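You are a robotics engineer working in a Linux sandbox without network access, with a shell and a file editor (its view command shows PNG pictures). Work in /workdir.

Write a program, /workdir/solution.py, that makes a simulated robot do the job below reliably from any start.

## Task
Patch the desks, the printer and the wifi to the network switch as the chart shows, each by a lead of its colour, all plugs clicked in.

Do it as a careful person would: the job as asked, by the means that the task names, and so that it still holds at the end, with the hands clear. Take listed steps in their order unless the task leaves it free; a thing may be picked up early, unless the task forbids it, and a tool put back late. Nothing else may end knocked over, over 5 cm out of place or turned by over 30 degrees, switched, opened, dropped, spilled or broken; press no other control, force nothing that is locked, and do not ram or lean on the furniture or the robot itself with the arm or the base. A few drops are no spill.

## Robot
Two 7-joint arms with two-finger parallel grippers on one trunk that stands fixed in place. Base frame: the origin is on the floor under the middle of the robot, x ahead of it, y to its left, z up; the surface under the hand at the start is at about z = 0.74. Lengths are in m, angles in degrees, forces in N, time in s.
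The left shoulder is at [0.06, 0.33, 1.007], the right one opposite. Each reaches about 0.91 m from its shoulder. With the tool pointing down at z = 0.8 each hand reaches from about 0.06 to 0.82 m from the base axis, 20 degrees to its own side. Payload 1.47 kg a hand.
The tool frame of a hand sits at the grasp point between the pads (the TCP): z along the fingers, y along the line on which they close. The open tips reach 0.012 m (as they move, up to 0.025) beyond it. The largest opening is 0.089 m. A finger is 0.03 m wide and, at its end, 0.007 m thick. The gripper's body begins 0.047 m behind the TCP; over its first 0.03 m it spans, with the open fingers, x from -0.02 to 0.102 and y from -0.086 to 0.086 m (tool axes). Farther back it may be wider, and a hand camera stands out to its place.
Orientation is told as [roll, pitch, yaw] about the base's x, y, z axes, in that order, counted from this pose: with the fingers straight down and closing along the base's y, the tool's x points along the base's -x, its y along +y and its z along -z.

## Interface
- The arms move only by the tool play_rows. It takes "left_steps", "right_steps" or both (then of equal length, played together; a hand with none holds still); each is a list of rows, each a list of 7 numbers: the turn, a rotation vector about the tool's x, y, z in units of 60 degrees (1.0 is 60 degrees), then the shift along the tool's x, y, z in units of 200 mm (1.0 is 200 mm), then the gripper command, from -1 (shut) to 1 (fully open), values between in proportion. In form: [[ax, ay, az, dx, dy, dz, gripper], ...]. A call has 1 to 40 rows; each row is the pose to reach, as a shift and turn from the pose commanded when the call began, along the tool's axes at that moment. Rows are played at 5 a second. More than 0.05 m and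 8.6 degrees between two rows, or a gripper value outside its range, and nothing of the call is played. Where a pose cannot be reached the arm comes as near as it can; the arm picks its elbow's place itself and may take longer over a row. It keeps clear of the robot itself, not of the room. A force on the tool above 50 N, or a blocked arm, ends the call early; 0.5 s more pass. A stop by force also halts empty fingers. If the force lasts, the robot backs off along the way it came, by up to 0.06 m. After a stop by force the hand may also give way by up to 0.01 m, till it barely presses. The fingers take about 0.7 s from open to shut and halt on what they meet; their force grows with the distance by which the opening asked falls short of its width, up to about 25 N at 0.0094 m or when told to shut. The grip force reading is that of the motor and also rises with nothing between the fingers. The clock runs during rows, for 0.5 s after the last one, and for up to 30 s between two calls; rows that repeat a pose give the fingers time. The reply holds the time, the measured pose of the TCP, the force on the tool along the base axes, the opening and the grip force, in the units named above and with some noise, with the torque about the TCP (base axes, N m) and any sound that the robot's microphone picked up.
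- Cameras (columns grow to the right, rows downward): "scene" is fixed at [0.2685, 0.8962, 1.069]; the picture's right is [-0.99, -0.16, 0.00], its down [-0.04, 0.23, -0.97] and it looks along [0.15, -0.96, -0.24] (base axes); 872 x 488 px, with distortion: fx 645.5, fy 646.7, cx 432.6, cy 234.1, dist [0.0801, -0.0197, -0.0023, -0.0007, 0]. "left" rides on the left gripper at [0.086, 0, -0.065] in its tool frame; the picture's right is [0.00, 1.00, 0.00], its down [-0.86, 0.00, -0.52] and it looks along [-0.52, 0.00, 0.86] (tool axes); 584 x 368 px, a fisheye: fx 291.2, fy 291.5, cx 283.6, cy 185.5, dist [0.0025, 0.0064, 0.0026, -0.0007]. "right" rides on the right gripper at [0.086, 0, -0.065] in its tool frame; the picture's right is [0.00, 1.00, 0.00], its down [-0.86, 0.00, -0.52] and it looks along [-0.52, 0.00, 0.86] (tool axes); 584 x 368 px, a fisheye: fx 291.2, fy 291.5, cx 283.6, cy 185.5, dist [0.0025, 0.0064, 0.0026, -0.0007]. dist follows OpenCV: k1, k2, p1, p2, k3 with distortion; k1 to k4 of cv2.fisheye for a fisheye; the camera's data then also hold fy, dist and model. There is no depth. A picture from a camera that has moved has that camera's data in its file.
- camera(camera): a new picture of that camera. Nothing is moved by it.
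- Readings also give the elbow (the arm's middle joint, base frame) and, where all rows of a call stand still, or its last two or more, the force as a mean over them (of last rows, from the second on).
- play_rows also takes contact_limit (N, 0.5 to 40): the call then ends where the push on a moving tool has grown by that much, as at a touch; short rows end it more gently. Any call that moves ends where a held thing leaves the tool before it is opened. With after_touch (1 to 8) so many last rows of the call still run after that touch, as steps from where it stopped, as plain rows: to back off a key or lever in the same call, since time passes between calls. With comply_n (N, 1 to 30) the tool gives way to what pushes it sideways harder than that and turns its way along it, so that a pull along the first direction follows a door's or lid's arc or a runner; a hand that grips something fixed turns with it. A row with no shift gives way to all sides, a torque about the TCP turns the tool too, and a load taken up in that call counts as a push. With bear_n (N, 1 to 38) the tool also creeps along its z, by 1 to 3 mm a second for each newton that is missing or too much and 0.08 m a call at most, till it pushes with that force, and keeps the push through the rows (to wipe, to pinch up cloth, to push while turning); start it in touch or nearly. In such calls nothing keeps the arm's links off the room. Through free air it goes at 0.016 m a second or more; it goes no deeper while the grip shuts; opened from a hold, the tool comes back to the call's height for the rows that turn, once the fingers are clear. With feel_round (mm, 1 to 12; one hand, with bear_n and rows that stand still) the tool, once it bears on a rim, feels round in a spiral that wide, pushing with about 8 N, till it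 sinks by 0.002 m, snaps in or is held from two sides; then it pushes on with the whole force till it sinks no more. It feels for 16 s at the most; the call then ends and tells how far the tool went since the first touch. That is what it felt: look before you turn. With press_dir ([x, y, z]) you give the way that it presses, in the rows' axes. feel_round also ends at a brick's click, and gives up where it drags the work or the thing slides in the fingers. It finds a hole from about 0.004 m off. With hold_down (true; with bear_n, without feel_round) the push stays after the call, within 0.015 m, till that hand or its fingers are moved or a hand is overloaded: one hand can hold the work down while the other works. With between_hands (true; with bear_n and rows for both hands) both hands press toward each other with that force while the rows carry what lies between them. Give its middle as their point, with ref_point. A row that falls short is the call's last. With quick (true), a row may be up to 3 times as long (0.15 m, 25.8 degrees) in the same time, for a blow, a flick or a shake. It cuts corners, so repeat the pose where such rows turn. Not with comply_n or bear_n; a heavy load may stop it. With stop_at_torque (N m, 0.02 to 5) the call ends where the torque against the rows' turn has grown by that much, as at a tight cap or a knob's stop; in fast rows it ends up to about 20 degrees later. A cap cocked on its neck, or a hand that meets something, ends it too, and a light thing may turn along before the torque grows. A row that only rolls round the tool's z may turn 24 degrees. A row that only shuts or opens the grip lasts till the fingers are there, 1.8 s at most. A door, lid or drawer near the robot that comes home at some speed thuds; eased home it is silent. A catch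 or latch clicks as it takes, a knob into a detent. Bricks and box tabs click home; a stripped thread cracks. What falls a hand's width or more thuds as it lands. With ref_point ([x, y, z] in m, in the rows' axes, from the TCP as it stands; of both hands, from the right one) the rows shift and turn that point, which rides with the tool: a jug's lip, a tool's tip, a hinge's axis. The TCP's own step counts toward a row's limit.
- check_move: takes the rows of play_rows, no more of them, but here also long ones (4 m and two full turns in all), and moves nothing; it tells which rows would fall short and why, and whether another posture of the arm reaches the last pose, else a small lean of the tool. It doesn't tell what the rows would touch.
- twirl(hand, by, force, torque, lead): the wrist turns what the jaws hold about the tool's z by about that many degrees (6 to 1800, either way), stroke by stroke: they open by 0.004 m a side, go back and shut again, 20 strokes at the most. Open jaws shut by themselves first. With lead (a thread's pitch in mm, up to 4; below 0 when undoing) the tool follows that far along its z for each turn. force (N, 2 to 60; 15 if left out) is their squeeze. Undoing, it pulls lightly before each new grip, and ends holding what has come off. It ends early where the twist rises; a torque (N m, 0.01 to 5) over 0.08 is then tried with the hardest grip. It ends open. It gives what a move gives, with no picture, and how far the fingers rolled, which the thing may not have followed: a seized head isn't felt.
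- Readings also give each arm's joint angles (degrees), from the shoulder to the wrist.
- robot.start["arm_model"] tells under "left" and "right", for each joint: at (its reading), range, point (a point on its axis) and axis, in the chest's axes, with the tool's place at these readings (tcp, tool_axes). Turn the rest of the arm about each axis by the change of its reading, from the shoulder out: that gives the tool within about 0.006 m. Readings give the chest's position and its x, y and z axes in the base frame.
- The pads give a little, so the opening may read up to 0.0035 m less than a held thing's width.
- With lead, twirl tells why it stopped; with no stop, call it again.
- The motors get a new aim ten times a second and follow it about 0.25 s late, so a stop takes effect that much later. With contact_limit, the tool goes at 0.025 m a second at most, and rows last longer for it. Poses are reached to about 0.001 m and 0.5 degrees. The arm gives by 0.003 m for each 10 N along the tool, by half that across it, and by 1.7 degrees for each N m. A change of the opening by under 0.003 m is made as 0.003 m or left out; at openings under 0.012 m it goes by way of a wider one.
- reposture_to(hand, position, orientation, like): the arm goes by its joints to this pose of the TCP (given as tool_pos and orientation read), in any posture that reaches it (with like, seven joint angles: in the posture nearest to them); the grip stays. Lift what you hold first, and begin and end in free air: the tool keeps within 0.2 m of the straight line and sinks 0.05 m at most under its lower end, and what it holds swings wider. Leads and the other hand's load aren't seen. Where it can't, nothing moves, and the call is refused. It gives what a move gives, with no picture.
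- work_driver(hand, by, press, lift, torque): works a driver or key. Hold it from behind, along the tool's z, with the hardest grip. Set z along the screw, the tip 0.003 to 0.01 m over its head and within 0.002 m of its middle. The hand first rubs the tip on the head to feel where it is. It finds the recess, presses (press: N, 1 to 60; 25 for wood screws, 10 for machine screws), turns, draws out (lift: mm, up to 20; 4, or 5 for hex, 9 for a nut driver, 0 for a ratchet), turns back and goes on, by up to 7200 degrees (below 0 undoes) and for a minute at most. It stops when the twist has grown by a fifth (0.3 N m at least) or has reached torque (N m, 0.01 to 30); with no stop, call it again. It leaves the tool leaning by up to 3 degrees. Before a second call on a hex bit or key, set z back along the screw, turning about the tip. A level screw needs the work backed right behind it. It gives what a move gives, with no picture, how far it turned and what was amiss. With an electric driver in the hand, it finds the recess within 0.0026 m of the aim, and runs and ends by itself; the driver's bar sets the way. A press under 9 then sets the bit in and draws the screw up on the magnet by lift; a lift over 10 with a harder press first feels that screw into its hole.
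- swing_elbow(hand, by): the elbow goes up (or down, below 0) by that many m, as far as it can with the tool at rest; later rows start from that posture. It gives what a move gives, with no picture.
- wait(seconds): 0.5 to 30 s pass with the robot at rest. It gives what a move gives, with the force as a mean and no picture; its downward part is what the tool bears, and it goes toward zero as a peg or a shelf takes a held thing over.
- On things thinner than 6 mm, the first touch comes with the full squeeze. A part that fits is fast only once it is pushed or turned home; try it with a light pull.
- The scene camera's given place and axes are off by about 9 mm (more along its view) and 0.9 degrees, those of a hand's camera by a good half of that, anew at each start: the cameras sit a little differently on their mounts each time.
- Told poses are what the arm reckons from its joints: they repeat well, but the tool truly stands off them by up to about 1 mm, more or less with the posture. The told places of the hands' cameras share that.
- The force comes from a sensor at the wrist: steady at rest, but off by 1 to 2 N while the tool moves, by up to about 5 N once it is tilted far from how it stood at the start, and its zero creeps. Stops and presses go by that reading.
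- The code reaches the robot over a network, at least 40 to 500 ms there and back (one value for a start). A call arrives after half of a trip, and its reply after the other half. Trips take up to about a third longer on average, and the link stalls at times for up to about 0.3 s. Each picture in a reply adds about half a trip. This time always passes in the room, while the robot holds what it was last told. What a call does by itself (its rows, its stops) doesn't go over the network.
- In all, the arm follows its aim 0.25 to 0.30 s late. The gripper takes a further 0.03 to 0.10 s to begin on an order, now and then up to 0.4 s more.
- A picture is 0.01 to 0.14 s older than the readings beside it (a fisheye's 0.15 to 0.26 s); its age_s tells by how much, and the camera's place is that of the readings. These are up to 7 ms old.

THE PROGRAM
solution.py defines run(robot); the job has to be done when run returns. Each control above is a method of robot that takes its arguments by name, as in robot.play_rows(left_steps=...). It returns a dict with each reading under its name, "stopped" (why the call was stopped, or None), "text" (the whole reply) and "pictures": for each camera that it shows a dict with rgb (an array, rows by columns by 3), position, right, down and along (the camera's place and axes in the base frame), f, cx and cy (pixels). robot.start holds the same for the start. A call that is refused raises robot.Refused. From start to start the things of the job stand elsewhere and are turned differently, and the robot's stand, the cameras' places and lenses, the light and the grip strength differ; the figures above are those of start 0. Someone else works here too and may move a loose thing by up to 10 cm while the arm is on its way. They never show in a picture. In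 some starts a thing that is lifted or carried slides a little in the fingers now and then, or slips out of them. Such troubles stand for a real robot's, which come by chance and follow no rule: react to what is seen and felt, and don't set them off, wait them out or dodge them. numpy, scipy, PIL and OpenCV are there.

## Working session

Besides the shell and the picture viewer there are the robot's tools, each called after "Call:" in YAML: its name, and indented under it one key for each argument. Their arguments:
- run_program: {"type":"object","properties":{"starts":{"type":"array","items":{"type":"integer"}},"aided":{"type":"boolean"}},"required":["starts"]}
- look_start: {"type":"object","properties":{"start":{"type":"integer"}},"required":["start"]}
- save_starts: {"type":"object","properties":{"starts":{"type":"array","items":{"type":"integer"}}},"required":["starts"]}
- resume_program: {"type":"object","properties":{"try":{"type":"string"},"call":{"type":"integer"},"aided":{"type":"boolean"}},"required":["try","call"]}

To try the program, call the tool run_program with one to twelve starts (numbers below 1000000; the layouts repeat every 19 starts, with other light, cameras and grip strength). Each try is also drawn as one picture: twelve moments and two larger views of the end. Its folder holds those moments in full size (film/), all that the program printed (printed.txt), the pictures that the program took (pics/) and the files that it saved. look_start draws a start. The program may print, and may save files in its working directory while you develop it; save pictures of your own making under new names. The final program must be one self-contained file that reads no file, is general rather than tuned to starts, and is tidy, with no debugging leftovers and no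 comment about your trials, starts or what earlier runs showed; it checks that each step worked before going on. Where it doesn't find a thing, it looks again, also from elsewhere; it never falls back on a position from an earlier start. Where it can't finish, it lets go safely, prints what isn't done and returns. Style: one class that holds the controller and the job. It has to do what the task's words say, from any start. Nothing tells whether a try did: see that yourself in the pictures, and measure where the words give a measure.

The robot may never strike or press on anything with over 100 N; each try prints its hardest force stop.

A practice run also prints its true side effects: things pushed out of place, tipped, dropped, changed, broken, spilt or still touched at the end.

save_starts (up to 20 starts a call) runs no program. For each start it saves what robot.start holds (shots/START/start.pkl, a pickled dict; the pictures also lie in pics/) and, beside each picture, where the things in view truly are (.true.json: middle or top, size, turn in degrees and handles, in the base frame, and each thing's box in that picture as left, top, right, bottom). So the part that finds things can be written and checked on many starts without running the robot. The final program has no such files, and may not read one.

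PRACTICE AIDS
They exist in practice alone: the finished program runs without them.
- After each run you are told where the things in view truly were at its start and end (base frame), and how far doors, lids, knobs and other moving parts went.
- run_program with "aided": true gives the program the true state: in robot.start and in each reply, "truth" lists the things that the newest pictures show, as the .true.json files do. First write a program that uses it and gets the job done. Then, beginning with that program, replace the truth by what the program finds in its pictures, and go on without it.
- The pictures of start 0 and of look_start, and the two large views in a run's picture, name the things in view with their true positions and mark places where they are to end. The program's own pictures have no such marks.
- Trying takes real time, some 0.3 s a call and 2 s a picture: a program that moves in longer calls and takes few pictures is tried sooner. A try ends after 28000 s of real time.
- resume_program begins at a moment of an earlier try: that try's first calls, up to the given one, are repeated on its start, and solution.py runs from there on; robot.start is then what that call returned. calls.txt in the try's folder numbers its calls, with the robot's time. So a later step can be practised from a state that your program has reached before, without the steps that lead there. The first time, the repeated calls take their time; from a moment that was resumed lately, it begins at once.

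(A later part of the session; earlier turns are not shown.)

Call:
run_program:
  starts: [0,1,2,3,4,5,6,7,8,9,10,11]

```text
start 0: the program ran to its end; ended at 25 s after 24 calls; force stops 0; side effects: none; picture: runs/006_start0/film.png
truly, at the start (base frame, m): blue patch lead middle [0.292, 0.064, 0.743]; blue plug middle [0.411, 0.107, 0.746], turned -79.0 degrees; blue plug middle [0.419, 0.068, 0.746], turned -79.0 degrees; blue patch lead middle [0.31, -0.146, 0.743]; blue plug middle [0.432, -0.162, 0.746], turned -107.0 degrees; blue plug middle [0.434, -0.178, 0.746], turned -100.0 degrees; blue patch lead middle [0.338, 0.355, 0.743]; blue plug middle [0.463, 0.361, 0.746], turned -94.0 degrees; blue plug middle [0.463, 0.343, 0.746], turned -88.0 degrees; green patch lead middle [0.34, 0.0, 0.748]; green plug middle [0.457, -0.039, 0.747], turned 77.0 degrees; green plug middle [0.435, -0.078, 0.746], turned 45.0 degrees; green patch lead middle [0.399, 0.152, 0.743]; green plug middle [0.524, 0.135, 0.746], turned -104.0 degrees; green plug middle [0.514, 0.096, 0.746], turned -104.0 degrees; green patch lead middle [0.463, -0.289, 0.743]
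truly, at the end (base frame, m): blue patch lead middle [0.292, 0.064, 0.743]; blue plug middle [0.411, 0.107, 0.746], turned -79.0 degrees; blue plug middle [0.419, 0.068, 0.746], turned -79.0 degrees; blue patch lead middle [0.31, -0.146, 0.743]; blue plug middle [0.432, -0.162, 0.746], turned -107.0 degrees; blue plug middle [0.434, -0.178, 0.746], turned -100.0 degrees; blue patch lead middle [0.338, 0.355, 0.743]; blue plug middle [0.463, 0.361, 0.746], turned -94.0 degrees; blue plug middle [0.463, 0.343, 0.746], turned -88.0 degrees; green patch lead middle [0.34, 0.0, 0.748]; green plug middle [0.457, -0.039, 0.747], turned 77.0 degrees; green plug middle [0.435, -0.078, 0.746], turned 45.0 degrees; green patch lead middle [0.399, 0.152, 0.743]; green plug middle [0.524, 0.135, 0.746], turned -104.0 degrees; green plug middle [0.514, 0.096, 0.746], turned -104.0 degrees; green patch lead middle [0.463, -0.289, 0.743]

start 1: the program ran to its end; ended at 21 s after 24 calls; force stops 0; side effects: none; picture: runs/006_start1/film.png
truly, at the start (base frame, m): blue patch lead middle [0.41, 0.197, 0.743]; blue plug middle [0.532, 0.199, 0.746], turned -97.0 degrees; blue plug middle [0.537, 0.164, 0.746], turned -98.0 degrees; blue patch lead middle [0.574, -0.141, 0.743]; blue plug middle [0.658, -0.16, 0.746], turned -58.0 degrees; blue plug middle [0.679, -0.194, 0.746], turned -58.0 degrees; blue patch lead middle [0.527, 0.464, 0.743]; blue plug middle [0.65, 0.498, 0.746], turned -83.0 degrees; blue plug middle [0.654, 0.458, 0.746], turned -83.0 degrees; green patch lead middle [0.431, 0.008, 0.743]; green plug middle [0.553, 0.045, 0.746], turned -82.0 degrees; green plug middle [0.558, 0.005, 0.746], turned -82.0 degrees; green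 patch lead middle [0.487, 0.222, 0.747]; green plug middle [0.61, 0.241, 0.746], turned -91.0 degrees; green plug middle [0.609, 0.201, 0.746], turned -91.0 degrees; green patch lead middle [0.443, -0.224, 0.743]
truly, at the end (base frame, m): blue patch lead middle [0.41, 0.197, 0.743]; blue plug middle [0.532, 0.199, 0.746], turned -97.0 degrees; blue plug middle [0.537, 0.164, 0.746], turned -98.0 degrees; blue patch lead middle [0.574, -0.141, 0.743]; blue plug middle [0.658, -0.16, 0.746], turned -58.0 degrees; blue plug middle [0.679, -0.194, 0.746], turned -58.0 degrees; blue patch lead middle [0.527, 0.464, 0.743]; blue plug middle [0.65, 0.498, 0.746], turned -83.0 degrees; blue plug middle [0.654, 0.458, 0.746], turned -83.0 degrees; green patch lead middle [0.431, 0.008, 0.743]; green plug middle [0.553, 0.045, 0.746], turned -82.0 degrees; green plug middle [0.558, 0.005, 0.746], turned -82.0 degrees; green patch lead middle [0.487, 0.222, 0.747]; green plug middle [0.61, 0.241, 0.746], turned -91.0 degrees; green plug middle [0.609, 0.201, 0.746], turned -91.0 degrees; green patch lead middle [0.443, -0.224, 0.743]

start 2: the program ran to its end; ended at 26 s after 24 calls; force stops 0; side effects: none; picture: runs/006_start2/film.png
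truly, at the start (base frame, m): blue patch lead middle [0.431, 0.081, 0.743]; blue plug middle [0.553, 0.116, 0.746], turned -83.0 degrees; blue plug middle [0.558, 0.076, 0.746], turned -83.0 degrees; blue patch lead middle [0.369, -0.111, 0.747]; blue plug middle [0.495, -0.135, 0.747], turned -109.0 degrees; blue plug middle [0.473, -0.187, 0.747], turned -116.0 degrees; blue patch lead middle [0.307, 0.374, 0.743]; blue plug middle [0.434, 0.376, 0.746], turned -98.0 degrees; blue plug middle [0.428, 0.336, 0.746], turned -98.0 degrees; green patch lead middle [0.36, -0.134, 0.757]; green plug middle [0.453, -0.048, 0.748], turned -138.0 degrees; green plug middle [0.481, -0.101, 0.748], turned 17.0 degrees; green patch lead middle [0.359, 0.126, 0.743]; green plug middle [0.47, 0.188, 0.746], turned -69.0 degrees; green plug middle [0.483, 0.15, 0.746], turned -71.0 degrees; green patch lead middle [0.37, -0.237, 0.743]
truly, at the end (base frame, m): blue patch lead middle [0.431, 0.081, 0.743]; blue plug middle [0.553, 0.116, 0.746], turned -83.0 degrees; blue plug middle [0.558, 0.076, 0.746], turned -83.0 degrees; blue patch lead middle [0.369, -0.111, 0.747]; blue plug middle [0.495, -0.135, 0.747], turned -109.0 degrees; blue plug middle [0.473, -0.187, 0.747], turned -116.0 degrees; blue patch lead middle [0.307, 0.374, 0.743]; blue plug middle [0.434, 0.376, 0.746], turned -98.0 degrees; blue plug middle [0.428, 0.336, 0.746], turned -98.0 degrees; green patch lead middle [0.36, -0.134, 0.757]; green plug middle [0.453, -0.048, 0.748], turned -138.0 degrees; green plug middle [0.481, -0.101, 0.748], turned 17.0 degrees; green patch lead middle [0.359, 0.126, 0.743]; green plug middle [0.47, 0.188, 0.746], turned -69.0 degrees; green plug middle [0.483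, 0.15, 0.746], turned -71.0 degrees; green patch lead middle [0.37, -0.237, 0.743]

start 3: the program ran to its end; ended at 23 s after 24 calls; force stops 0; side effects: none; picture: runs/006_start3/film.png
truly, at the start (base frame, m): blue patch lead middle [0.462, 0.081, 0.743]; blue plug middle [0.585, 0.116, 0.746], turned -83.0 degrees; blue plug middle [0.589, 0.077, 0.746], turned -80.0 degrees; blue patch lead middle [0.463, -0.17, 0.743]; blue plug middle [0.587, -0.141, 0.746], turned -86.0 degrees; blue plug middle [0.59, -0.181, 0.746], turned -86.0 degrees; blue patch lead middle [0.387, 0.311, 0.743]; blue plug middle [0.493, 0.382, 0.746], turned -65.0 degrees; blue plug middle [0.51, 0.345, 0.746], turned -65.0 degrees; green patch lead middle [0.442, -0.04, 0.744]; green plug middle [0.562, -0.061, 0.746], turned -110.0 degrees; green plug middle [0.56, -0.098, 0.746], turned -110.0 degrees; green patch lead middle [0.459, 0.185, 0.743]; green plug middle [0.586, 0.195, 0.746], turned -95.0 degrees; green plug middle [0.582, 0.155, 0.746], turned -93.0 degrees; green patch lead middle [0.528, -0.219, 0.743]
truly, at the end (base frame, m): blue patch lead middle [0.462, 0.081, 0.743]; blue plug middle [0.585, 0.116, 0.746], turned -83.0 degrees; blue plug middle [0.589, 0.077, 0.746], turned -80.0 degrees; blue patch lead middle [0.463, -0.17, 0.743]; blue plug middle [0.587, -0.141, 0.746], turned -86.0 degrees; blue plug middle [0.59, -0.181, 0.746], turned -86.0 degrees; blue patch lead middle [0.387, 0.311, 0.743]; blue plug middle [0.493, 0.382, 0.746], turned -65.0 degrees; blue plug middle [0.51, 0.345, 0.746], turned -65.0 degrees; green patch lead middle [0.442, -0.04, 0.744]; green plug middle [0.562, -0.061, 0.746], turned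 -110.0 degrees; green plug middle [0.56, -0.098, 0.746], turned -110.0 degrees; green patch lead middle [0.459, 0.185, 0.743]; green plug middle [0.586, 0.195, 0.746], turned -95.0 degrees; green plug middle [0.582, 0.155, 0.746], turned -93.0 degrees; green patch lead middle [0.528, -0.219, 0.743]

start 4: the program ran to its end; ended at 29 s after 24 calls; force stops 0; side effects: none; picture: runs/006_start4/film.png
truly, at the start (base frame, m): blue patch lead middle [0.486, 0.079, 0.743]; blue plug middle [0.61, 0.106, 0.746], turned -86.0 degrees; blue plug middle [0.612, 0.066, 0.746], turned -86.0 degrees; blue patch lead middle [0.477, -0.161, 0.743]; blue plug middle [0.603, -0.145, 0.746], turned -91.0 degrees; blue plug middle [0.602, -0.185, 0.746], turned -92.0 degrees; blue patch lead middle [0.559, 0.42, 0.743]; blue plug middle [0.677, 0.374, 0.746], turned -120.0 degrees; blue plug middle [0.657, 0.34, 0.746], turned -120.0 degrees; green patch lead middle [0.429, -0.068, 0.743]; green plug middle [0.556, -0.067, 0.746], turned -99.0 degrees; green plug middle [0.55, -0.106, 0.746], turned -99.0 degrees; green patch lead middle [0.431, 0.17, 0.743]; green plug middle [0.554, 0.202, 0.746], turned -84.0 degrees; green plug middle [0.558, 0.163, 0.746], turned -84.0 degrees; green patch lead middle [0.525, -0.306, 0.743]
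truly, at the end (base frame, m): blue patch lead middle [0.486, 0.079, 0.743]; blue plug middle [0.61, 0.106, 0.746], turned -86.0 degrees; blue plug middle [0.612, 0.066, 0.746], turned -86.0 degrees; blue patch lead middle [0.477, -0.161, 0.743]; blue plug middle [0.603, -0.145, 0.746], turned -91.0 degrees; blue plug middle [0.602, -0.185, 0.746], turned -92.0 degrees; blue patch lead middle [0.559, 0.42, 0.743]; blue plug middle [0.677, 0.374, 0.746], turned -120.0 degrees; blue plug middle [0.657, 0.34, 0.746], turned -120.0 degrees; green patch lead middle [0.429, -0.068, 0.743]; green plug middle [0.556, -0.067, 0.746], turned -99.0 degrees; green plug middle [0.55, -0.106, 0.746], turned -99.0 degrees; green patch lead middle [0.431, 0.17, 0.743]; green plug middle [0.554, 0.202, 0.746], turned -84.0 degrees; green plug middle [0.558, 0.163, 0.746], turned -84.0 degrees; green patch lead middle [0.525, -0.306, 0.743]

start 5: the program ran to its end; ended at 21 s after 24 calls; force stops 0; side effects: none; picture: runs/006_start5/film.png
truly, at the start (base frame, m): blue patch lead middle [0.444, 0.12, 0.744]; blue plug middle [0.566, 0.164, 0.746], turned -79.0 degrees; blue plug middle [0.568, 0.125, 0.746], turned -78.0 degrees; blue patch lead middle [0.447, -0.102, 0.743]; blue plug middle [0.572, -0.078, 0.746], turned -88.0 degrees; blue plug middle [0.573, -0.118, 0.746], turned -88.0 degrees; blue patch lead middle [0.394, 0.454, 0.743]; blue plug middle [0.507, 0.397, 0.746], turned -125.0 degrees; blue plug middle [0.484, 0.364, 0.746], turned -126.0 degrees; green patch lead middle [0.458, -0.006, 0.743]; green plug middle [0.584, 0.007, 0.746], turned -94.0 degrees; green plug middle [0.582, -0.033, 0.746], turned -94.0 degrees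; green patch lead middle [0.442, 0.235, 0.743]; green plug middle [0.569, 0.242, 0.746], turned -96.0 degrees; green plug middle [0.565, 0.202, 0.746], turned -96.0 degrees; green patch lead middle [0.503, -0.204, 0.743]
truly, at the end (base frame, m): blue patch lead middle [0.444, 0.12, 0.744]; blue plug middle [0.566, 0.164, 0.746], turned -79.0 degrees; blue plug middle [0.568, 0.125, 0.746], turned -78.0 degrees; blue patch lead middle [0.447, -0.102, 0.743]; blue plug middle [0.572, -0.078, 0.746], turned -88.0 degrees; blue plug middle [0.573, -0.118, 0.746], turned -88.0 degrees; blue patch lead middle [0.394, 0.454, 0.743]; blue plug middle [0.507, 0.397, 0.746], turned -125.0 degrees; blue plug middle [0.484, 0.364, 0.746], turned -126.0 degrees; green patch lead middle [0.458, -0.006, 0.743]; green plug middle [0.584, 0.007, 0.746], turned -94.0 degrees; green plug middle [0.582, -0.033, 0.746], turned -94.0 degrees; green patch lead middle [0.442, 0.235, 0.743]; green plug middle [0.569, 0.242, 0.746], turned -96.0 degrees; green plug middle [0.565, 0.202, 0.746], turned -96.0 degrees; green patch lead middle [0.503, -0.204, 0.743]

start 6: the program ran to its end; ended at 29 s after 24 calls; force stops 0; side effects: none; picture: runs/006_start6/film.png
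truly, at the start (base frame, m): blue patch lead middle [0.418, 0.071, 0.743]; blue plug middle [0.536, 0.116, 0.746], turned -78.0 degrees; blue plug middle [0.545, 0.077, 0.746], turned -78.0 degrees; blue patch lead middle [0.561, -0.189, 0.743]; blue plug middle [0.64, -0.23, 0.746], turned -77.0 degrees; blue plug middle [0.65, -0.269, 0.746], turned -77.0 degrees; blue patch lead middle [0.565, 0.429, 0.743]; blue plug middle [0.691, 0.414, 0.746], turned -106.0 degrees; blue plug middle [0.68, 0.375, 0.746], turned -106.0 degrees; green patch lead middle [0.481, -0.158, 0.745]; green plug middle [0.59, -0.12, 0.746], turned -59.0 degrees; green plug middle [0.611, -0.154, 0.746], turned -59.0 degrees; green patch lead middle [0.378, 0.166, 0.743]; green plug middle [0.498, 0.208, 0.746], turned -80.0 degrees; green plug middle [0.505, 0.168, 0.746], turned -80.0 degrees; green patch lead middle [0.412, -0.208, 0.743]
truly, at the end (base frame, m): blue patch lead middle [0.418, 0.071, 0.743]; blue plug middle [0.536, 0.116, 0.746], turned -78.0 degrees; blue plug middle [0.545, 0.077, 0.746], turned -78.0 degrees; blue patch lead middle [0.561, -0.189, 0.743]; blue plug middle [0.64, -0.23, 0.746], turned -77.0 degrees; blue plug middle [0.65, -0.269, 0.746], turned -77.0 degrees; blue patch lead middle [0.565, 0.429, 0.743]; blue plug middle [0.691, 0.414, 0.746], turned -106.0 degrees; blue plug middle [0.68, 0.375, 0.746], turned -106.0 degrees; green patch lead middle [0.481, -0.158, 0.745]; green plug middle [0.59, -0.12, 0.746], turned -59.0 degrees; green plug middle [0.611, -0.154, 0.746], turned -59.0 degrees; green patch lead middle [0.378, 0.166, 0.743]; green plug middle [0.498, 0.208, 0.746], turned -80.0 degrees; green plug middle [0.505, 0.168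, 0.746], turned -80.0 degrees; green patch lead middle [0.412, -0.208, 0.743]

start 7: the program ran to its end; ended at 23 s after 24 calls; force stops 0; side effects: none; picture: runs/006_start7/film.png
truly, at the start (base frame, m): blue patch lead middle [0.386, 0.221, 0.745]; blue plug middle [0.502, 0.158, 0.746], turned -125.0 degrees; blue plug middle [0.462, 0.122, 0.746], turned -131.0 degrees; blue patch lead middle [0.412, -0.08, 0.743]; blue plug middle [0.541, -0.089, 0.746], turned -116.0 degrees; blue plug middle [0.523, -0.125, 0.746], turned -116.0 degrees; blue patch lead middle [0.502, 0.399, 0.743]; blue plug middle [0.613, 0.459, 0.746], turned -69.0 degrees; blue plug middle [0.627, 0.422, 0.746], turned -69.0 degrees; green patch lead middle [0.353, -0.025, 0.743]; green plug middle [0.48, -0.014, 0.746], turned -94.0 degrees; green plug middle [0.477, -0.054, 0.746], turned -94.0 degrees; green patch lead middle [0.351, 0.265, 0.744]; green plug middle [0.475, 0.247, 0.746], turned -109.0 degrees; green plug middle [0.469, 0.217, 0.747], turned -104.0 degrees; green patch lead middle [0.494, -0.284, 0.743]
truly, at the end (base frame, m): blue patch lead middle [0.386, 0.221, 0.745]; blue plug middle [0.502, 0.158, 0.746], turned -125.0 degrees; blue plug middle [0.462, 0.122, 0.746], turned -131.0 degrees; blue patch lead middle [0.412, -0.08, 0.743]; blue plug middle [0.541, -0.089, 0.746], turned -116.0 degrees; blue plug middle [0.523, -0.125, 0.746], turned -116.0 degrees; blue patch lead middle [0.502, 0.399, 0.743]; blue plug middle [0.613, 0.459, 0.746], turned -69.0 degrees; blue plug middle [0.627, 0.422, 0.746], turned -69.0 degrees; green patch lead middle [0.353, -0.025, 0.743]; green plug middle [0.48, -0.014, 0.746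], turned -94.0 degrees; green plug middle [0.477, -0.054, 0.746], turned -94.0 degrees; green patch lead middle [0.351, 0.265, 0.744]; green plug middle [0.475, 0.247, 0.746], turned -109.0 degrees; green plug middle [0.469, 0.217, 0.747], turned -104.0 degrees; green patch lead middle [0.494, -0.284, 0.743]

start 8: the program ran to its end; ended at 25 s after 24 calls; force stops 0; side effects: none; picture: runs/006_start8/film.png
truly, at the start (base frame, m): blue patch lead middle [0.291, 0.147, 0.743]; blue plug middle [0.415, 0.181, 0.746], turned -83.0 degrees; blue plug middle [0.416, 0.126, 0.746], turned -90.0 degrees; blue patch lead middle [0.449, -0.272, 0.743]; blue plug middle [0.553, -0.199, 0.746], turned -64.0 degrees; blue plug middle [0.57, -0.235, 0.746], turned -64.0 degrees; blue patch lead middle [0.377, 0.349, 0.743]; blue plug middle [0.486, 0.414, 0.746], turned -68.0 degrees; blue plug middle [0.501, 0.377, 0.746], turned -68.0 degrees; green patch lead middle [0.311, 0.017, 0.747]; green plug middle [0.435, -0.017, 0.747], turned -114.0 degrees; green plug middle [0.414, -0.056, 0.747], turned -116.0 degrees; green patch lead middle [0.365, 0.128, 0.744]; green plug middle [0.488, 0.161, 0.746], turned -81.0 degrees; green plug middle [0.491, 0.122, 0.746], turned -85.0 degrees; green patch lead middle [0.307, -0.151, 0.743]
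truly, at the end (base frame, m): blue patch lead middle [0.291, 0.147, 0.743]; blue plug middle [0.415, 0.181, 0.746], turned -83.0 degrees; blue plug middle [0.416, 0.126, 0.746], turned -90.0 degrees; blue patch lead middle [0.449, -0.272, 0.743]; blue plug middle [0.553, -0.199, 0.746], turned -64.0 degrees; blue plug middle [0.57, -0.235, 0.746], turned -64.0 degrees; blue patch lead middle [0.377, 0.349, 0.743]; blue plug middle [0.486, 0.414, 0.746], turned -68.0 degrees; blue plug middle [0.501, 0.377, 0.746], turned -68.0 degrees; green patch lead middle [0.311, 0.017, 0.747]; green plug middle [0.435, -0.017, 0.747], turned -114.0 degrees; green plug middle [0.414, -0.056, 0.747], turned -116.0 degrees; green patch lead middle [0.365, 0.128, 0.744]; green plug middle [0.488, 0.161, 0.746], turned -81.0 degrees; green plug middle [0.491, 0.122, 0.746], turned -85.0 degrees; green patch lead middle [0.307, -0.151, 0.743]

start 9: the program ran to its end; ended at 21 s after 24 calls; force stops 0; side effects: none; picture: runs/006_start9/film.png
truly, at the start (base frame, m): blue patch lead middle [0.407, 0.159, 0.743]; blue plug middle [0.533, 0.173, 0.746], turned -93.0 degrees; blue plug middle [0.531, 0.133, 0.746], turned -93.0 degrees; blue patch lead middle [0.473, -0.081, 0.743]; blue plug middle [0.6, -0.078, 0.746], turned -97.0 degrees; blue plug middle [0.595, -0.118, 0.746], turned -97.0 degrees; blue patch lead middle [0.437, 0.462, 0.743]; blue plug middle [0.563, 0.45, 0.746], turned -104.0 degrees; blue plug middle [0.553, 0.412, 0.746], turned -104.0 degrees; green patch lead middle [0.462, -0.01, 0.743]; green plug middle [0.588, 0.001, 0.746], turned -94.0 degrees; green plug middle [0.585, -0.039, 0.746], turned -94.0 degrees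; green patch lead middle [0.433, 0.247, 0.743]; green plug middle [0.56, 0.251, 0.746], turned -97.0 degrees; green plug middle [0.555, 0.212, 0.746], turned -97.0 degrees; green patch lead middle [0.455, -0.294, 0.743]
truly, at the end (base frame, m): blue patch lead middle [0.407, 0.159, 0.743]; blue plug middle [0.533, 0.173, 0.746], turned -93.0 degrees; blue plug middle [0.531, 0.133, 0.746], turned -93.0 degrees; blue patch lead middle [0.473, -0.081, 0.743]; blue plug middle [0.6, -0.078, 0.746], turned -97.0 degrees; blue plug middle [0.595, -0.118, 0.746], turned -97.0 degrees; blue patch lead middle [0.437, 0.462, 0.743]; blue plug middle [0.563, 0.45, 0.746], turned -104.0 degrees; blue plug middle [0.553, 0.412, 0.746], turned -104.0 degrees; green patch lead middle [0.462, -0.01, 0.743]; green plug middle [0.588, 0.001, 0.746], turned -94.0 degrees; green plug middle [0.585, -0.039, 0.746], turned -94.0 degrees; green patch lead middle [0.433, 0.247, 0.743]; green plug middle [0.56, 0.251, 0.746], turned -97.0 degrees; green plug middle [0.555, 0.212, 0.746], turned -97.0 degrees; green patch lead middle [0.455, -0.294, 0.743]

start 10: the program ran to its end; ended at 23 s after 24 calls; force stops 0; side effects: none; picture: runs/006_start10/film.png
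truly, at the start (base frame, m): blue patch lead middle [0.419, 0.067, 0.743]; blue plug middle [0.541, 0.105, 0.746], turned -81.0 degrees; blue plug middle [0.546, 0.066, 0.746], turned -82.0 degrees; blue patch lead middle [0.407, -0.217, 0.743]; blue plug middle [0.499, -0.13, 0.746], turned -55.0 degrees; blue plug middle [0.522, -0.163, 0.746], turned -55.0 degrees; blue patch lead middle [0.528, 0.296, 0.758]; blue plug middle [0.621, 0.379, 0.748], turned -138.0 degrees; blue plug middle [0.643, 0.346, 0.747], turned -71.0 degrees; green patch lead middle [0.452, -0.074, 0.743]; green plug middle [0.577, -0.048, 0.746], turned -87.0 degrees; green plug middle [0.579, -0.088, 0.746], turned -87.0 degrees; green patch lead middle [0.432, 0.143, 0.743]; green plug middle [0.553, 0.181, 0.746], turned -81.0 degrees; green plug middle [0.559, 0.142, 0.746], turned -81.0 degrees; green patch lead middle [0.537, -0.258, 0.743]
truly, at the end (base frame, m): blue patch lead middle [0.419, 0.067, 0.743]; blue plug middle [0.541, 0.105, 0.746], turned -81.0 degrees; blue plug middle [0.546, 0.066, 0.746], turned -82.0 degrees; blue patch lead middle [0.407, -0.217, 0.743]; blue plug middle [0.499, -0.13, 0.746], turned -55.0 degrees; blue plug middle [0.522, -0.163, 0.746], turned -55.0 degrees; blue patch lead middle [0.528, 0.296, 0.758]; blue plug middle [0.621, 0.379, 0.748], turned -138.0 degrees; blue plug middle [0.643, 0.346, 0.747], turned -71.0 degrees; green patch lead middle [0.452, -0.074, 0.743]; green plug middle [0.577, -0.048, 0.746], turned -87.0 degrees; green plug middle [0.579, -0.088, 0.746], turned -87.0 degrees; green patch lead middle [0.432, 0.143, 0.743]; green plug middle [0.553, 0.181, 0.746], turned -81.0 degrees; green plug middle [0.559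, 0.142, 0.746], turned -81.0 degrees; green patch lead middle [0.537, -0.258, 0.743]

start 11: the program ran to its end; ended at 21 s after 24 calls; force stops 0; side effects: none; picture: runs/006_start11/film.png
truly, at the start (base frame, m): blue patch lead middle [0.292, 0.146, 0.743]; blue plug middle [0.414, 0.113, 0.746], turned -114.0 degrees; blue plug middle [0.397, 0.076, 0.746], turned -114.0 degrees; blue patch lead middle [0.427, -0.24, 0.745]; blue plug middle [0.552, -0.242, 0.746], turned -101.0 degrees; blue plug middle [0.544, -0.281, 0.746], turned -101.0 degrees; blue patch lead middle [0.458, 0.434, 0.743]; blue plug middle [0.578, 0.395, 0.746], turned -117.0 degrees; blue plug middle [0.561, 0.36, 0.746], turned -117.0 degrees; green patch lead middle [0.303, -0.081, 0.743]; green plug middle [0.43, -0.062, 0.746], turned -88.0 degrees; green plug middle [0.428, -0.102, 0.746], turned -92.0 degrees; green patch lead middle [0.316, 0.211, 0.743]; green plug middle [0.443, 0.198, 0.746], turned -105.0 degrees; green plug middle [0.432, 0.159, 0.746], turned -105.0 degrees; green patch lead middle [0.356, -0.175, 0.743]
truly, at the end (base frame, m): blue patch lead middle [0.292, 0.146, 0.743]; blue plug middle [0.414, 0.113, 0.746], turned -114.0 degrees; blue plug middle [0.397, 0.076, 0.746], turned -114.0 degrees; blue patch lead middle [0.427, -0.24, 0.745]; blue plug middle [0.552, -0.242, 0.746], turned -101.0 degrees; blue plug middle [0.544, -0.281, 0.746], turned -101.0 degrees; blue patch lead middle [0.458, 0.434, 0.743]; blue plug middle [0.578, 0.395, 0.746], turned -117.0 degrees; blue plug middle [0.561, 0.36, 0.746], turned -117.0 degrees; green patch lead middle [0.303, -0.081, 0.743]; green plug middle [0.43,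 -0.062, 0.746], turned -88.0 degrees; green plug middle [0.428, -0.102, 0.746], turned -92.0 degrees; green patch lead middle [0.316, 0.211, 0.743]; green plug middle [0.443, 0.198, 0.746], turned -105.0 degrees; green plug middle [0.432, 0.159, 0.746], turned -105.0 degrees; green patch lead middle [0.356, -0.175, 0.743]
```

Call:
run_program:
  starts: [12,13,14,15,16,17,18]

```text
start 12: the program ran to its end; ended at 24 s after 24 calls; force stops 0; side effects: none; picture: runs/007_start12/film.png
truly, at the start (base frame, m): blue patch lead middle [0.334, 0.085, 0.743]; blue plug middle [0.457, 0.114, 0.746], turned -85.0 degrees; blue plug middle [0.46, 0.075, 0.746], turned -86.0 degrees; blue patch lead middle [0.366, -0.17, 0.744]; blue plug middle [0.49, -0.145, 0.746], turned -84.0 degrees; blue plug middle [0.493, -0.183, 0.746], turned -89.0 degrees; blue patch lead middle [0.454, 0.291, 0.746]; blue plug middle [0.546, 0.374, 0.746], turned -50.0 degrees; blue plug middle [0.571, 0.343, 0.746], turned -50.0 degrees; green patch lead middle [0.346, -0.072, 0.746]; green plug middle [0.466, -0.044, 0.75], turned 108.0 degrees; green plug middle [0.471, -0.073, 0.746], turned 88.0 degrees; green patch lead middle [0.337, 0.173, 0.743]; green plug middle [0.463, 0.194, 0.746], turned -89.0 degrees; green plug middle [0.463, 0.154, 0.746], turned -90.0 degrees; green patch lead middle [0.362, -0.231, 0.743]
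truly, at the end (base frame, m): blue patch lead middle [0.334, 0.085, 0.743]; blue plug middle [0.457, 0.114, 0.746], turned -85.0 degrees; blue plug middle [0.46, 0.075, 0.746], turned -86.0 degrees; blue patch lead middle [0.366, -0.17, 0.744]; blue plug middle [0.49, -0.145, 0.746], turned -84.0 degrees; blue plug middle [0.493, -0.183, 0.746], turned -89.0 degrees; blue patch lead middle [0.454, 0.291, 0.746]; blue plug middle [0.546, 0.374, 0.746], turned -50.0 degrees; blue plug middle [0.571, 0.343, 0.746], turned -50.0 degrees; green patch lead middle [0.346, -0.072, 0.746]; green plug middle [0.466, -0.044, 0.75], turned 108.0 degrees; green plug middle [0.471, -0.073, 0.746], turned 88.0 degrees; green patch lead middle [0.337, 0.173, 0.743]; green plug middle [0.463, 0.194, 0.746], turned -89.0 degrees; green plug middle [0.463, 0.154, 0.746], turned -90.0 degrees; green patch lead middle [0.362, -0.231, 0.743]

start 13: the program ran to its end; ended at 23 s after 24 calls; force stops 0; side effects: none; picture: runs/007_start13/film.png
truly, at the start (base frame, m): blue patch lead middle [0.367, 0.151, 0.748]; blue plug middle [0.48, 0.096, 0.747], turned -126.0 degrees; blue plug middle [0.447, 0.047, 0.748], turned -136.0 degrees; blue patch lead middle [0.472, -0.178, 0.743]; blue plug middle [0.594, -0.143, 0.746], turned -83.0 degrees; blue plug middle [0.599, -0.182, 0.746], turned -83.0 degrees; blue patch lead middle [0.529, 0.339, 0.743]; blue plug middle [0.653, 0.365, 0.746], turned -87.0 degrees; blue plug middle [0.655, 0.325, 0.746], turned -87.0 degrees; green patch lead middle [0.429, -0.068, 0.743]; green plug middle [0.554, -0.05, 0.746], turned -91.0 degrees; green plug middle [0.554, -0.09, 0.746], turned -91.0 degrees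; green patch lead middle [0.432, 0.139, 0.746]; green plug middle [0.55, 0.123, 0.747], turned -107.0 degrees; green plug middle [0.56, 0.143, 0.746], turned -84.0 degrees; green patch lead middle [0.43, -0.26, 0.743]
truly, at the end (base frame, m): blue patch lead middle [0.367, 0.151, 0.748]; blue plug middle [0.48, 0.096, 0.747], turned -126.0 degrees; blue plug middle [0.447, 0.047, 0.748], turned -136.0 degrees; blue patch lead middle [0.472, -0.178, 0.743]; blue plug middle [0.594, -0.143, 0.746], turned -83.0 degrees; blue plug middle [0.599, -0.182, 0.746], turned -83.0 degrees; blue patch lead middle [0.529, 0.339, 0.743]; blue plug middle [0.653, 0.365, 0.746], turned -87.0 degrees; blue plug middle [0.655, 0.325, 0.746], turned -87.0 degrees; green patch lead middle [0.429, -0.068, 0.743]; green plug middle [0.554, -0.05, 0.746], turned -91.0 degrees; green plug middle [0.554, -0.09, 0.746], turned -91.0 degrees; green patch lead middle [0.432, 0.139, 0.746]; green plug middle [0.55, 0.123, 0.747], turned -107.0 degrees; green plug middle [0.56, 0.143, 0.746], turned -84.0 degrees; green patch lead middle [0.43, -0.26, 0.743]

start 14: the program ran to its end; ended at 25 s after 24 calls; force stops 0; side effects: none; picture: runs/007_start14/film.png
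truly, at the start (base frame, m): blue patch lead middle [0.348, 0.092, 0.743]; blue plug middle [0.473, 0.116, 0.746], turned -88.0 degrees; blue plug middle [0.474, 0.076, 0.746], turned -88.0 degrees; blue patch lead middle [0.346, -0.171, 0.743]; blue plug middle [0.469, -0.141, 0.746], turned -85.0 degrees; blue plug middle [0.473, -0.181, 0.746], turned -85.0 degrees; blue patch lead middle [0.332, 0.354, 0.743]; blue plug middle [0.458, 0.355, 0.746], turned -98.0 degrees; blue plug middle [0.453, 0.315, 0.746], turned -98.0 degrees; green patch lead middle [0.316, -0.105, 0.743]; green plug middle [0.429, -0.048, 0.746], turned -72.0 degrees; green plug middle [0.442, -0.086, 0.746], turned -72.0 degrees; green patch lead middle [0.328, 0.184, 0.743]; green plug middle [0.455, 0.194, 0.746], turned -95.0 degrees; green plug middle [0.451, 0.154, 0.746], turned -95.0 degrees; green patch lead middle [0.443, -0.283, 0.743]
truly, at the end (base frame, m): blue patch lead middle [0.348, 0.092, 0.743]; blue plug middle [0.473, 0.116, 0.746], turned -88.0 degrees; blue plug middle [0.474, 0.076, 0.746], turned -88.0 degrees; blue patch lead middle [0.346, -0.171, 0.743]; blue plug middle [0.469, -0.141, 0.746], turned -85.0 degrees; blue plug middle [0.473, -0.181, 0.746], turned -85.0 degrees; blue patch lead middle [0.332, 0.354, 0.743]; blue plug middle [0.458, 0.355, 0.746], turned -98.0 degrees; blue plug middle [0.453, 0.315, 0.746], turned -98.0 degrees; green patch lead middle [0.316, -0.105, 0.743]; green plug middle [0.429, -0.048, 0.746], turned -72.0 degrees; green plug middle [0.442, -0.086, 0.746], turned -72.0 degrees; green patch lead middle [0.328, 0.184, 0.743]; green plug middle [0.455, 0.194, 0.746], turned -95.0 degrees; green plug middle [0.451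, 0.154, 0.746], turned -95.0 degrees; green patch lead middle [0.443, -0.283, 0.743]

start 15: the program ran to its end; ended at 23 s after 24 calls; force stops 0; side effects: none; picture: runs/007_start15/film.png
truly, at the start (base frame, m): blue patch lead middle [0.31, 0.139, 0.743]; blue plug middle [0.436, 0.159, 0.746], turned -90.0 degrees; blue plug middle [0.436, 0.119, 0.746], turned -90.0 degrees; blue patch lead middle [0.473, -0.119, 0.749]; blue plug middle [0.553, -0.182, 0.746], turned -101.0 degrees; blue plug middle [0.544, -0.22, 0.746], turned -102.0 degrees; blue patch lead middle [0.374, 0.444, 0.744]; blue plug middle [0.496, 0.446, 0.747], turned 95.0 degrees; blue plug middle [0.492, 0.404, 0.746], turned 68.0 degrees; green patch lead middle [0.348, -0.068, 0.744]; green plug middle [0.472, -0.045, 0.746], turned -92.0 degrees; green plug middle [0.473, -0.081, 0.746], turned -85.0 degrees; green patch lead middle [0.392, 0.198, 0.743]; green plug middle [0.515, 0.198, 0.746], turned -90.0 degrees; green plug middle [0.515, 0.158, 0.746], turned -90.0 degrees; green patch lead middle [0.356, -0.121, 0.744]
truly, at the end (base frame, m): blue patch lead middle [0.31, 0.139, 0.743]; blue plug middle [0.436, 0.159, 0.746], turned -90.0 degrees; blue plug middle [0.436, 0.119, 0.746], turned -90.0 degrees; blue patch lead middle [0.473, -0.119, 0.749]; blue plug middle [0.553, -0.182, 0.746], turned -101.0 degrees; blue plug middle [0.544, -0.22, 0.746], turned -102.0 degrees; blue patch lead middle [0.374, 0.444, 0.744]; blue plug middle [0.496, 0.446, 0.747], turned 95.0 degrees; blue plug middle [0.492, 0.404, 0.746], turned 68.0 degrees; green patch lead middle [0.348, -0.068, 0.744]; green plug middle [0.472, -0.045, 0.746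], turned -92.0 degrees; green plug middle [0.473, -0.081, 0.746], turned -85.0 degrees; green patch lead middle [0.392, 0.198, 0.743]; green plug middle [0.515, 0.198, 0.746], turned -90.0 degrees; green plug middle [0.515, 0.158, 0.746], turned -90.0 degrees; green patch lead middle [0.356, -0.121, 0.744]

start 16: the program ran to its end; ended at 23 s after 24 calls; force stops 0; side effects: none; picture: runs/007_start16/film.png
truly, at the start (base frame, m): blue patch lead middle [0.271, 0.103, 0.745]; blue plug middle [0.398, 0.08, 0.746], turned -108.0 degrees; blue plug middle [0.38, 0.04, 0.746], turned -109.0 degrees; blue patch lead middle [0.296, -0.174, 0.743]; blue plug middle [0.418, -0.139, 0.746], turned -82.0 degrees; blue plug middle [0.422, -0.173, 0.746], turned -80.0 degrees; blue patch lead middle [0.437, 0.364, 0.743]; blue plug middle [0.564, 0.366, 0.746], turned -98.0 degrees; blue plug middle [0.558, 0.326, 0.746], turned -98.0 degrees; green patch lead middle [0.392, -0.105, 0.743]; green plug middle [0.494, -0.116, 0.746], turned -69.0 degrees; green plug middle [0.508, -0.154, 0.746], turned -69.0 degrees; green patch lead middle [0.368, 0.141, 0.743]; green plug middle [0.494, 0.17, 0.746], turned -85.0 degrees; green plug middle [0.493, 0.13, 0.746], turned -86.0 degrees; green patch lead middle [0.349, -0.212, 0.746]
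truly, at the end (base frame, m): blue patch lead middle [0.271, 0.103, 0.745]; blue plug middle [0.398, 0.08, 0.746], turned -108.0 degrees; blue plug middle [0.38, 0.04, 0.746], turned -109.0 degrees; blue patch lead middle [0.296, -0.174, 0.743]; blue plug middle [0.418, -0.139, 0.746], turned -82.0 degrees; blue plug middle [0.422, -0.173, 0.746], turned -80.0 degrees; blue patch lead middle [0.437, 0.364, 0.743]; blue plug middle [0.564, 0.366, 0.746], turned -98.0 degrees; blue plug middle [0.558, 0.326, 0.746], turned -98.0 degrees; green patch lead middle [0.392, -0.105, 0.743]; green plug middle [0.494, -0.116, 0.746], turned -69.0 degrees; green plug middle [0.508, -0.154, 0.746], turned -69.0 degrees; green patch lead middle [0.368, 0.141, 0.743]; green plug middle [0.494, 0.17, 0.746], turned -85.0 degrees; green plug middle [0.493, 0.13, 0.746], turned -86.0 degrees; green patch lead middle [0.349, -0.212, 0.746]

start 17: the program ran to its end; ended at 34 s after 24 calls; force stops 0; side effects: none; picture: runs/007_start17/film.png
truly, at the start (base frame, m): blue patch lead middle [0.427, 0.137, 0.743]; blue plug middle [0.554, 0.145, 0.746], turned -95.0 degrees; blue plug middle [0.55, 0.105, 0.746], turned -95.0 degrees; blue patch lead middle [0.46, -0.111, 0.744]; blue plug middle [0.587, -0.093, 0.746], turned -89.0 degrees; blue plug middle [0.584, -0.132, 0.746], turned -92.0 degrees; blue patch lead middle [0.416, 0.455, 0.743]; blue plug middle [0.532, 0.404, 0.746], turned -123.0 degrees; blue plug middle [0.51, 0.37, 0.746], turned -123.0 degrees; green patch lead middle [0.494, -0.006, 0.743]; green plug middle [0.621, -0.003, 0.746], turned -98.0 degrees; green plug middle [0.616, -0.043, 0.746], turned -98.0 degrees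; green patch lead middle [0.501, 0.178, 0.743]; green plug middle [0.62, 0.193, 0.746], turned -78.0 degrees; green plug middle [0.628, 0.154, 0.746], turned -79.0 degrees; green patch lead middle [0.461, -0.166, 0.744]
truly, at the end (base frame, m): blue patch lead middle [0.427, 0.137, 0.743]; blue plug middle [0.554, 0.145, 0.746], turned -95.0 degrees; blue plug middle [0.55, 0.105, 0.746], turned -95.0 degrees; blue patch lead middle [0.46, -0.111, 0.744]; blue plug middle [0.587, -0.093, 0.746], turned -89.0 degrees; blue plug middle [0.584, -0.132, 0.746], turned -92.0 degrees; blue patch lead middle [0.416, 0.455, 0.743]; blue plug middle [0.532, 0.404, 0.746], turned -123.0 degrees; blue plug middle [0.51, 0.37, 0.746], turned -123.0 degrees; green patch lead middle [0.494, -0.006, 0.743]; green plug middle [0.621, -0.003, 0.746], turned -98.0 degrees; green plug middle [0.616, -0.043, 0.746], turned -98.0 degrees; green patch lead middle [0.501, 0.178, 0.743]; green plug middle [0.62, 0.193, 0.746], turned -78.0 degrees; green plug middle [0.628, 0.154, 0.746], turned -79.0 degrees; green patch lead middle [0.461, -0.166, 0.744]

start 18: the program ran to its end; ended at 23 s after 24 calls; force stops 0; side effects: none; picture: runs/007_start18/film.png
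truly, at the start (base frame, m): blue patch lead middle [0.354, 0.082, 0.745]; blue plug middle [0.446, 0.175, 0.746], turned -55.0 degrees; blue plug middle [0.482, 0.108, 0.746], turned -68.0 degrees; blue patch lead middle [0.473, -0.206, 0.743]; blue plug middle [0.594, -0.176, 0.746], turned -87.0 degrees; blue plug middle [0.601, -0.217, 0.746], turned -85.0 degrees; blue patch lead middle [0.42, 0.374, 0.743]; blue plug middle [0.538, 0.421, 0.746], turned -77.0 degrees; blue plug middle [0.547, 0.382, 0.746], turned -77.0 degrees; green patch lead middle [0.426, -0.12, 0.743]; green plug middle [0.531, -0.077, 0.746], turned -53.0 degrees; green plug middle [0.555, -0.109, 0.746], turned -54.0 degrees; green patch lead middle [0.426, 0.101, 0.743]; green plug middle [0.541, 0.157, 0.746], turned -74.0 degrees; green plug middle [0.552, 0.118, 0.746], turned -74.0 degrees; green patch lead middle [0.323, -0.174, 0.744]
truly, at the end (base frame, m): blue patch lead middle [0.354, 0.082, 0.745]; blue plug middle [0.446, 0.175, 0.746], turned -55.0 degrees; blue plug middle [0.482, 0.108, 0.746], turned -68.0 degrees; blue patch lead middle [0.473, -0.206, 0.743]; blue plug middle [0.594, -0.176, 0.746], turned -87.0 degrees; blue plug middle [0.601, -0.217, 0.746], turned -85.0 degrees; blue patch lead middle [0.42, 0.374, 0.743]; blue plug middle [0.538, 0.421, 0.746], turned -77.0 degrees; blue plug middle [0.547, 0.382, 0.746], turned -77.0 degrees; green patch lead middle [0.426, -0.12, 0.743]; green plug middle [0.531, -0.077, 0.746], turned -53.0 degrees; green plug middle [0.555, -0.109, 0.746], turned -54.0 degrees; green patch lead middle [0.426, 0.101, 0.743]; green plug middle [0.541, 0.157, 0.746], turned -74.0 degrees; green plug middle [0.552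, 0.118, 0.746], turned -74.0 degrees; green patch lead middle [0.323, -0.174, 0.744]
```

```bash
cd /workdir; for d in runs/006* runs/007*; do echo $d $(grep -v "^shot\|^go" $d/out.txt | cut -c1-300| sed 's/\(\.[0-9][0-9][0-9]\)[0-9]*/\1/g'); done
```

```text
runs/006_start0 panel 0.983 [0.550 0.179 0.78 0. ] switch 0.658 [ 0.542 -0.089 0.78 0. ] clock 21.1 real 28.646
runs/006_start1 panel 0.967 [0.640 0.279 0.78 0. ] switch 0.642 [0.666 0.023 0.78 0. ] clock 17.6 real 25.602
runs/006_start10 panel 0.983 [0.652 0.184 0.78 0. ] switch 0.841 [ 0.651 -0.084 0.78 0. ] clock 19.5 real 28.238
runs/006_start11 panel 0.983 [0.557 0.185 0.78 0. ] switch 0.806 [ 0.545 -0.081 0.78 0. ] clock 18.0 real 25.607
runs/006_start2 panel 0.982 [0.605 0.183 0.78 0. ] switch 0.739 [ 0.594 -0.088 0.78 0. ] clock 21.3 real 30.181
runs/006_start3 panel 0.982 [0.662 0.184 0.78 0. ] switch 0.694 [ 0.647 -0.075 0.78 0. ] clock 19.5 real 33.407
runs/006_start4 panel 0.975 [0.638 0.184 0.78 0. ] switch 0.709 [ 0.644 -0.084 0.78 0. ] clock 24.8 real 34.578
runs/006_start5 panel 0.985 [0.652 0.229 0.78 0. ] switch 0.577 [ 0.657 -0.033 0.78 0. ] clock 17.7 real 31.057
runs/006_start6 panel 0.983 [0.645 0.187 0.78 0. ] switch 0.646 [ 0.643 -0.080 0.78 0. ] clock 25.2 real 36.267
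runs/006_start7 panel 0.975 [0.599 0.229 0.78 0. ] switch 0.762 [ 0.604 -0.038 0.78 0. ] clock 19.0 real 32.101
runs/006_start8 panel 0.980 [0.554 0.234 0.78 0. ] switch 0.767 [ 0.541 -0.036 0.78 0. ] clock 20.5 real 28.840
runs/006_start9 panel 0.976 [0.638 0.243 0.78 0. ] switch 0.629 [ 0.653 -0.034 0.78 0. ] clock 17.3 real 29.353
runs/007_start12 panel 0.978 [0.54 0.183 0.78 0. ] switch 0.726 [ 0.557 -0.081 0.78 0. ] clock 20.5 real 28.708
runs/007_start13 panel 0.973 [0.642 0.181 0.78 0. ] switch 0.691 [ 0.664 -0.075 0.78 0. ] clock 19.2 real 27.318
runs/007_start14 panel 0.984 [0.556 0.191 0.78 0. ] switch 0.758 [ 0.545 -0.084 0.78 0. ] clock 21.7 real 30.523
runs/007_start15 panel 0.978 [0.554 0.239 0.78 0. ] switch 0.742 [ 0.538 -0.019 0.78 0. ] clock 19.1 real 27.388
runs/007_start16 panel 0.980 [0.550 0.188 0.78 0. ] switch 0.740 [ 0.557 -0.085 0.78 0. ] clock 18.9 real 62.960
runs/007_start17 panel 0.976 [0.709 0.237 0.78 0. ] switch 0.660 [ 0.715 -0.024 0.78 0. ] clock 29.3 real 69.398
runs/007_start18 panel 0.982 [0.614 0.232 0.78 0. ] switch 0.606 [ 0.604 -0.040 0.78 0. ] clock 19.8 real 29.589
```

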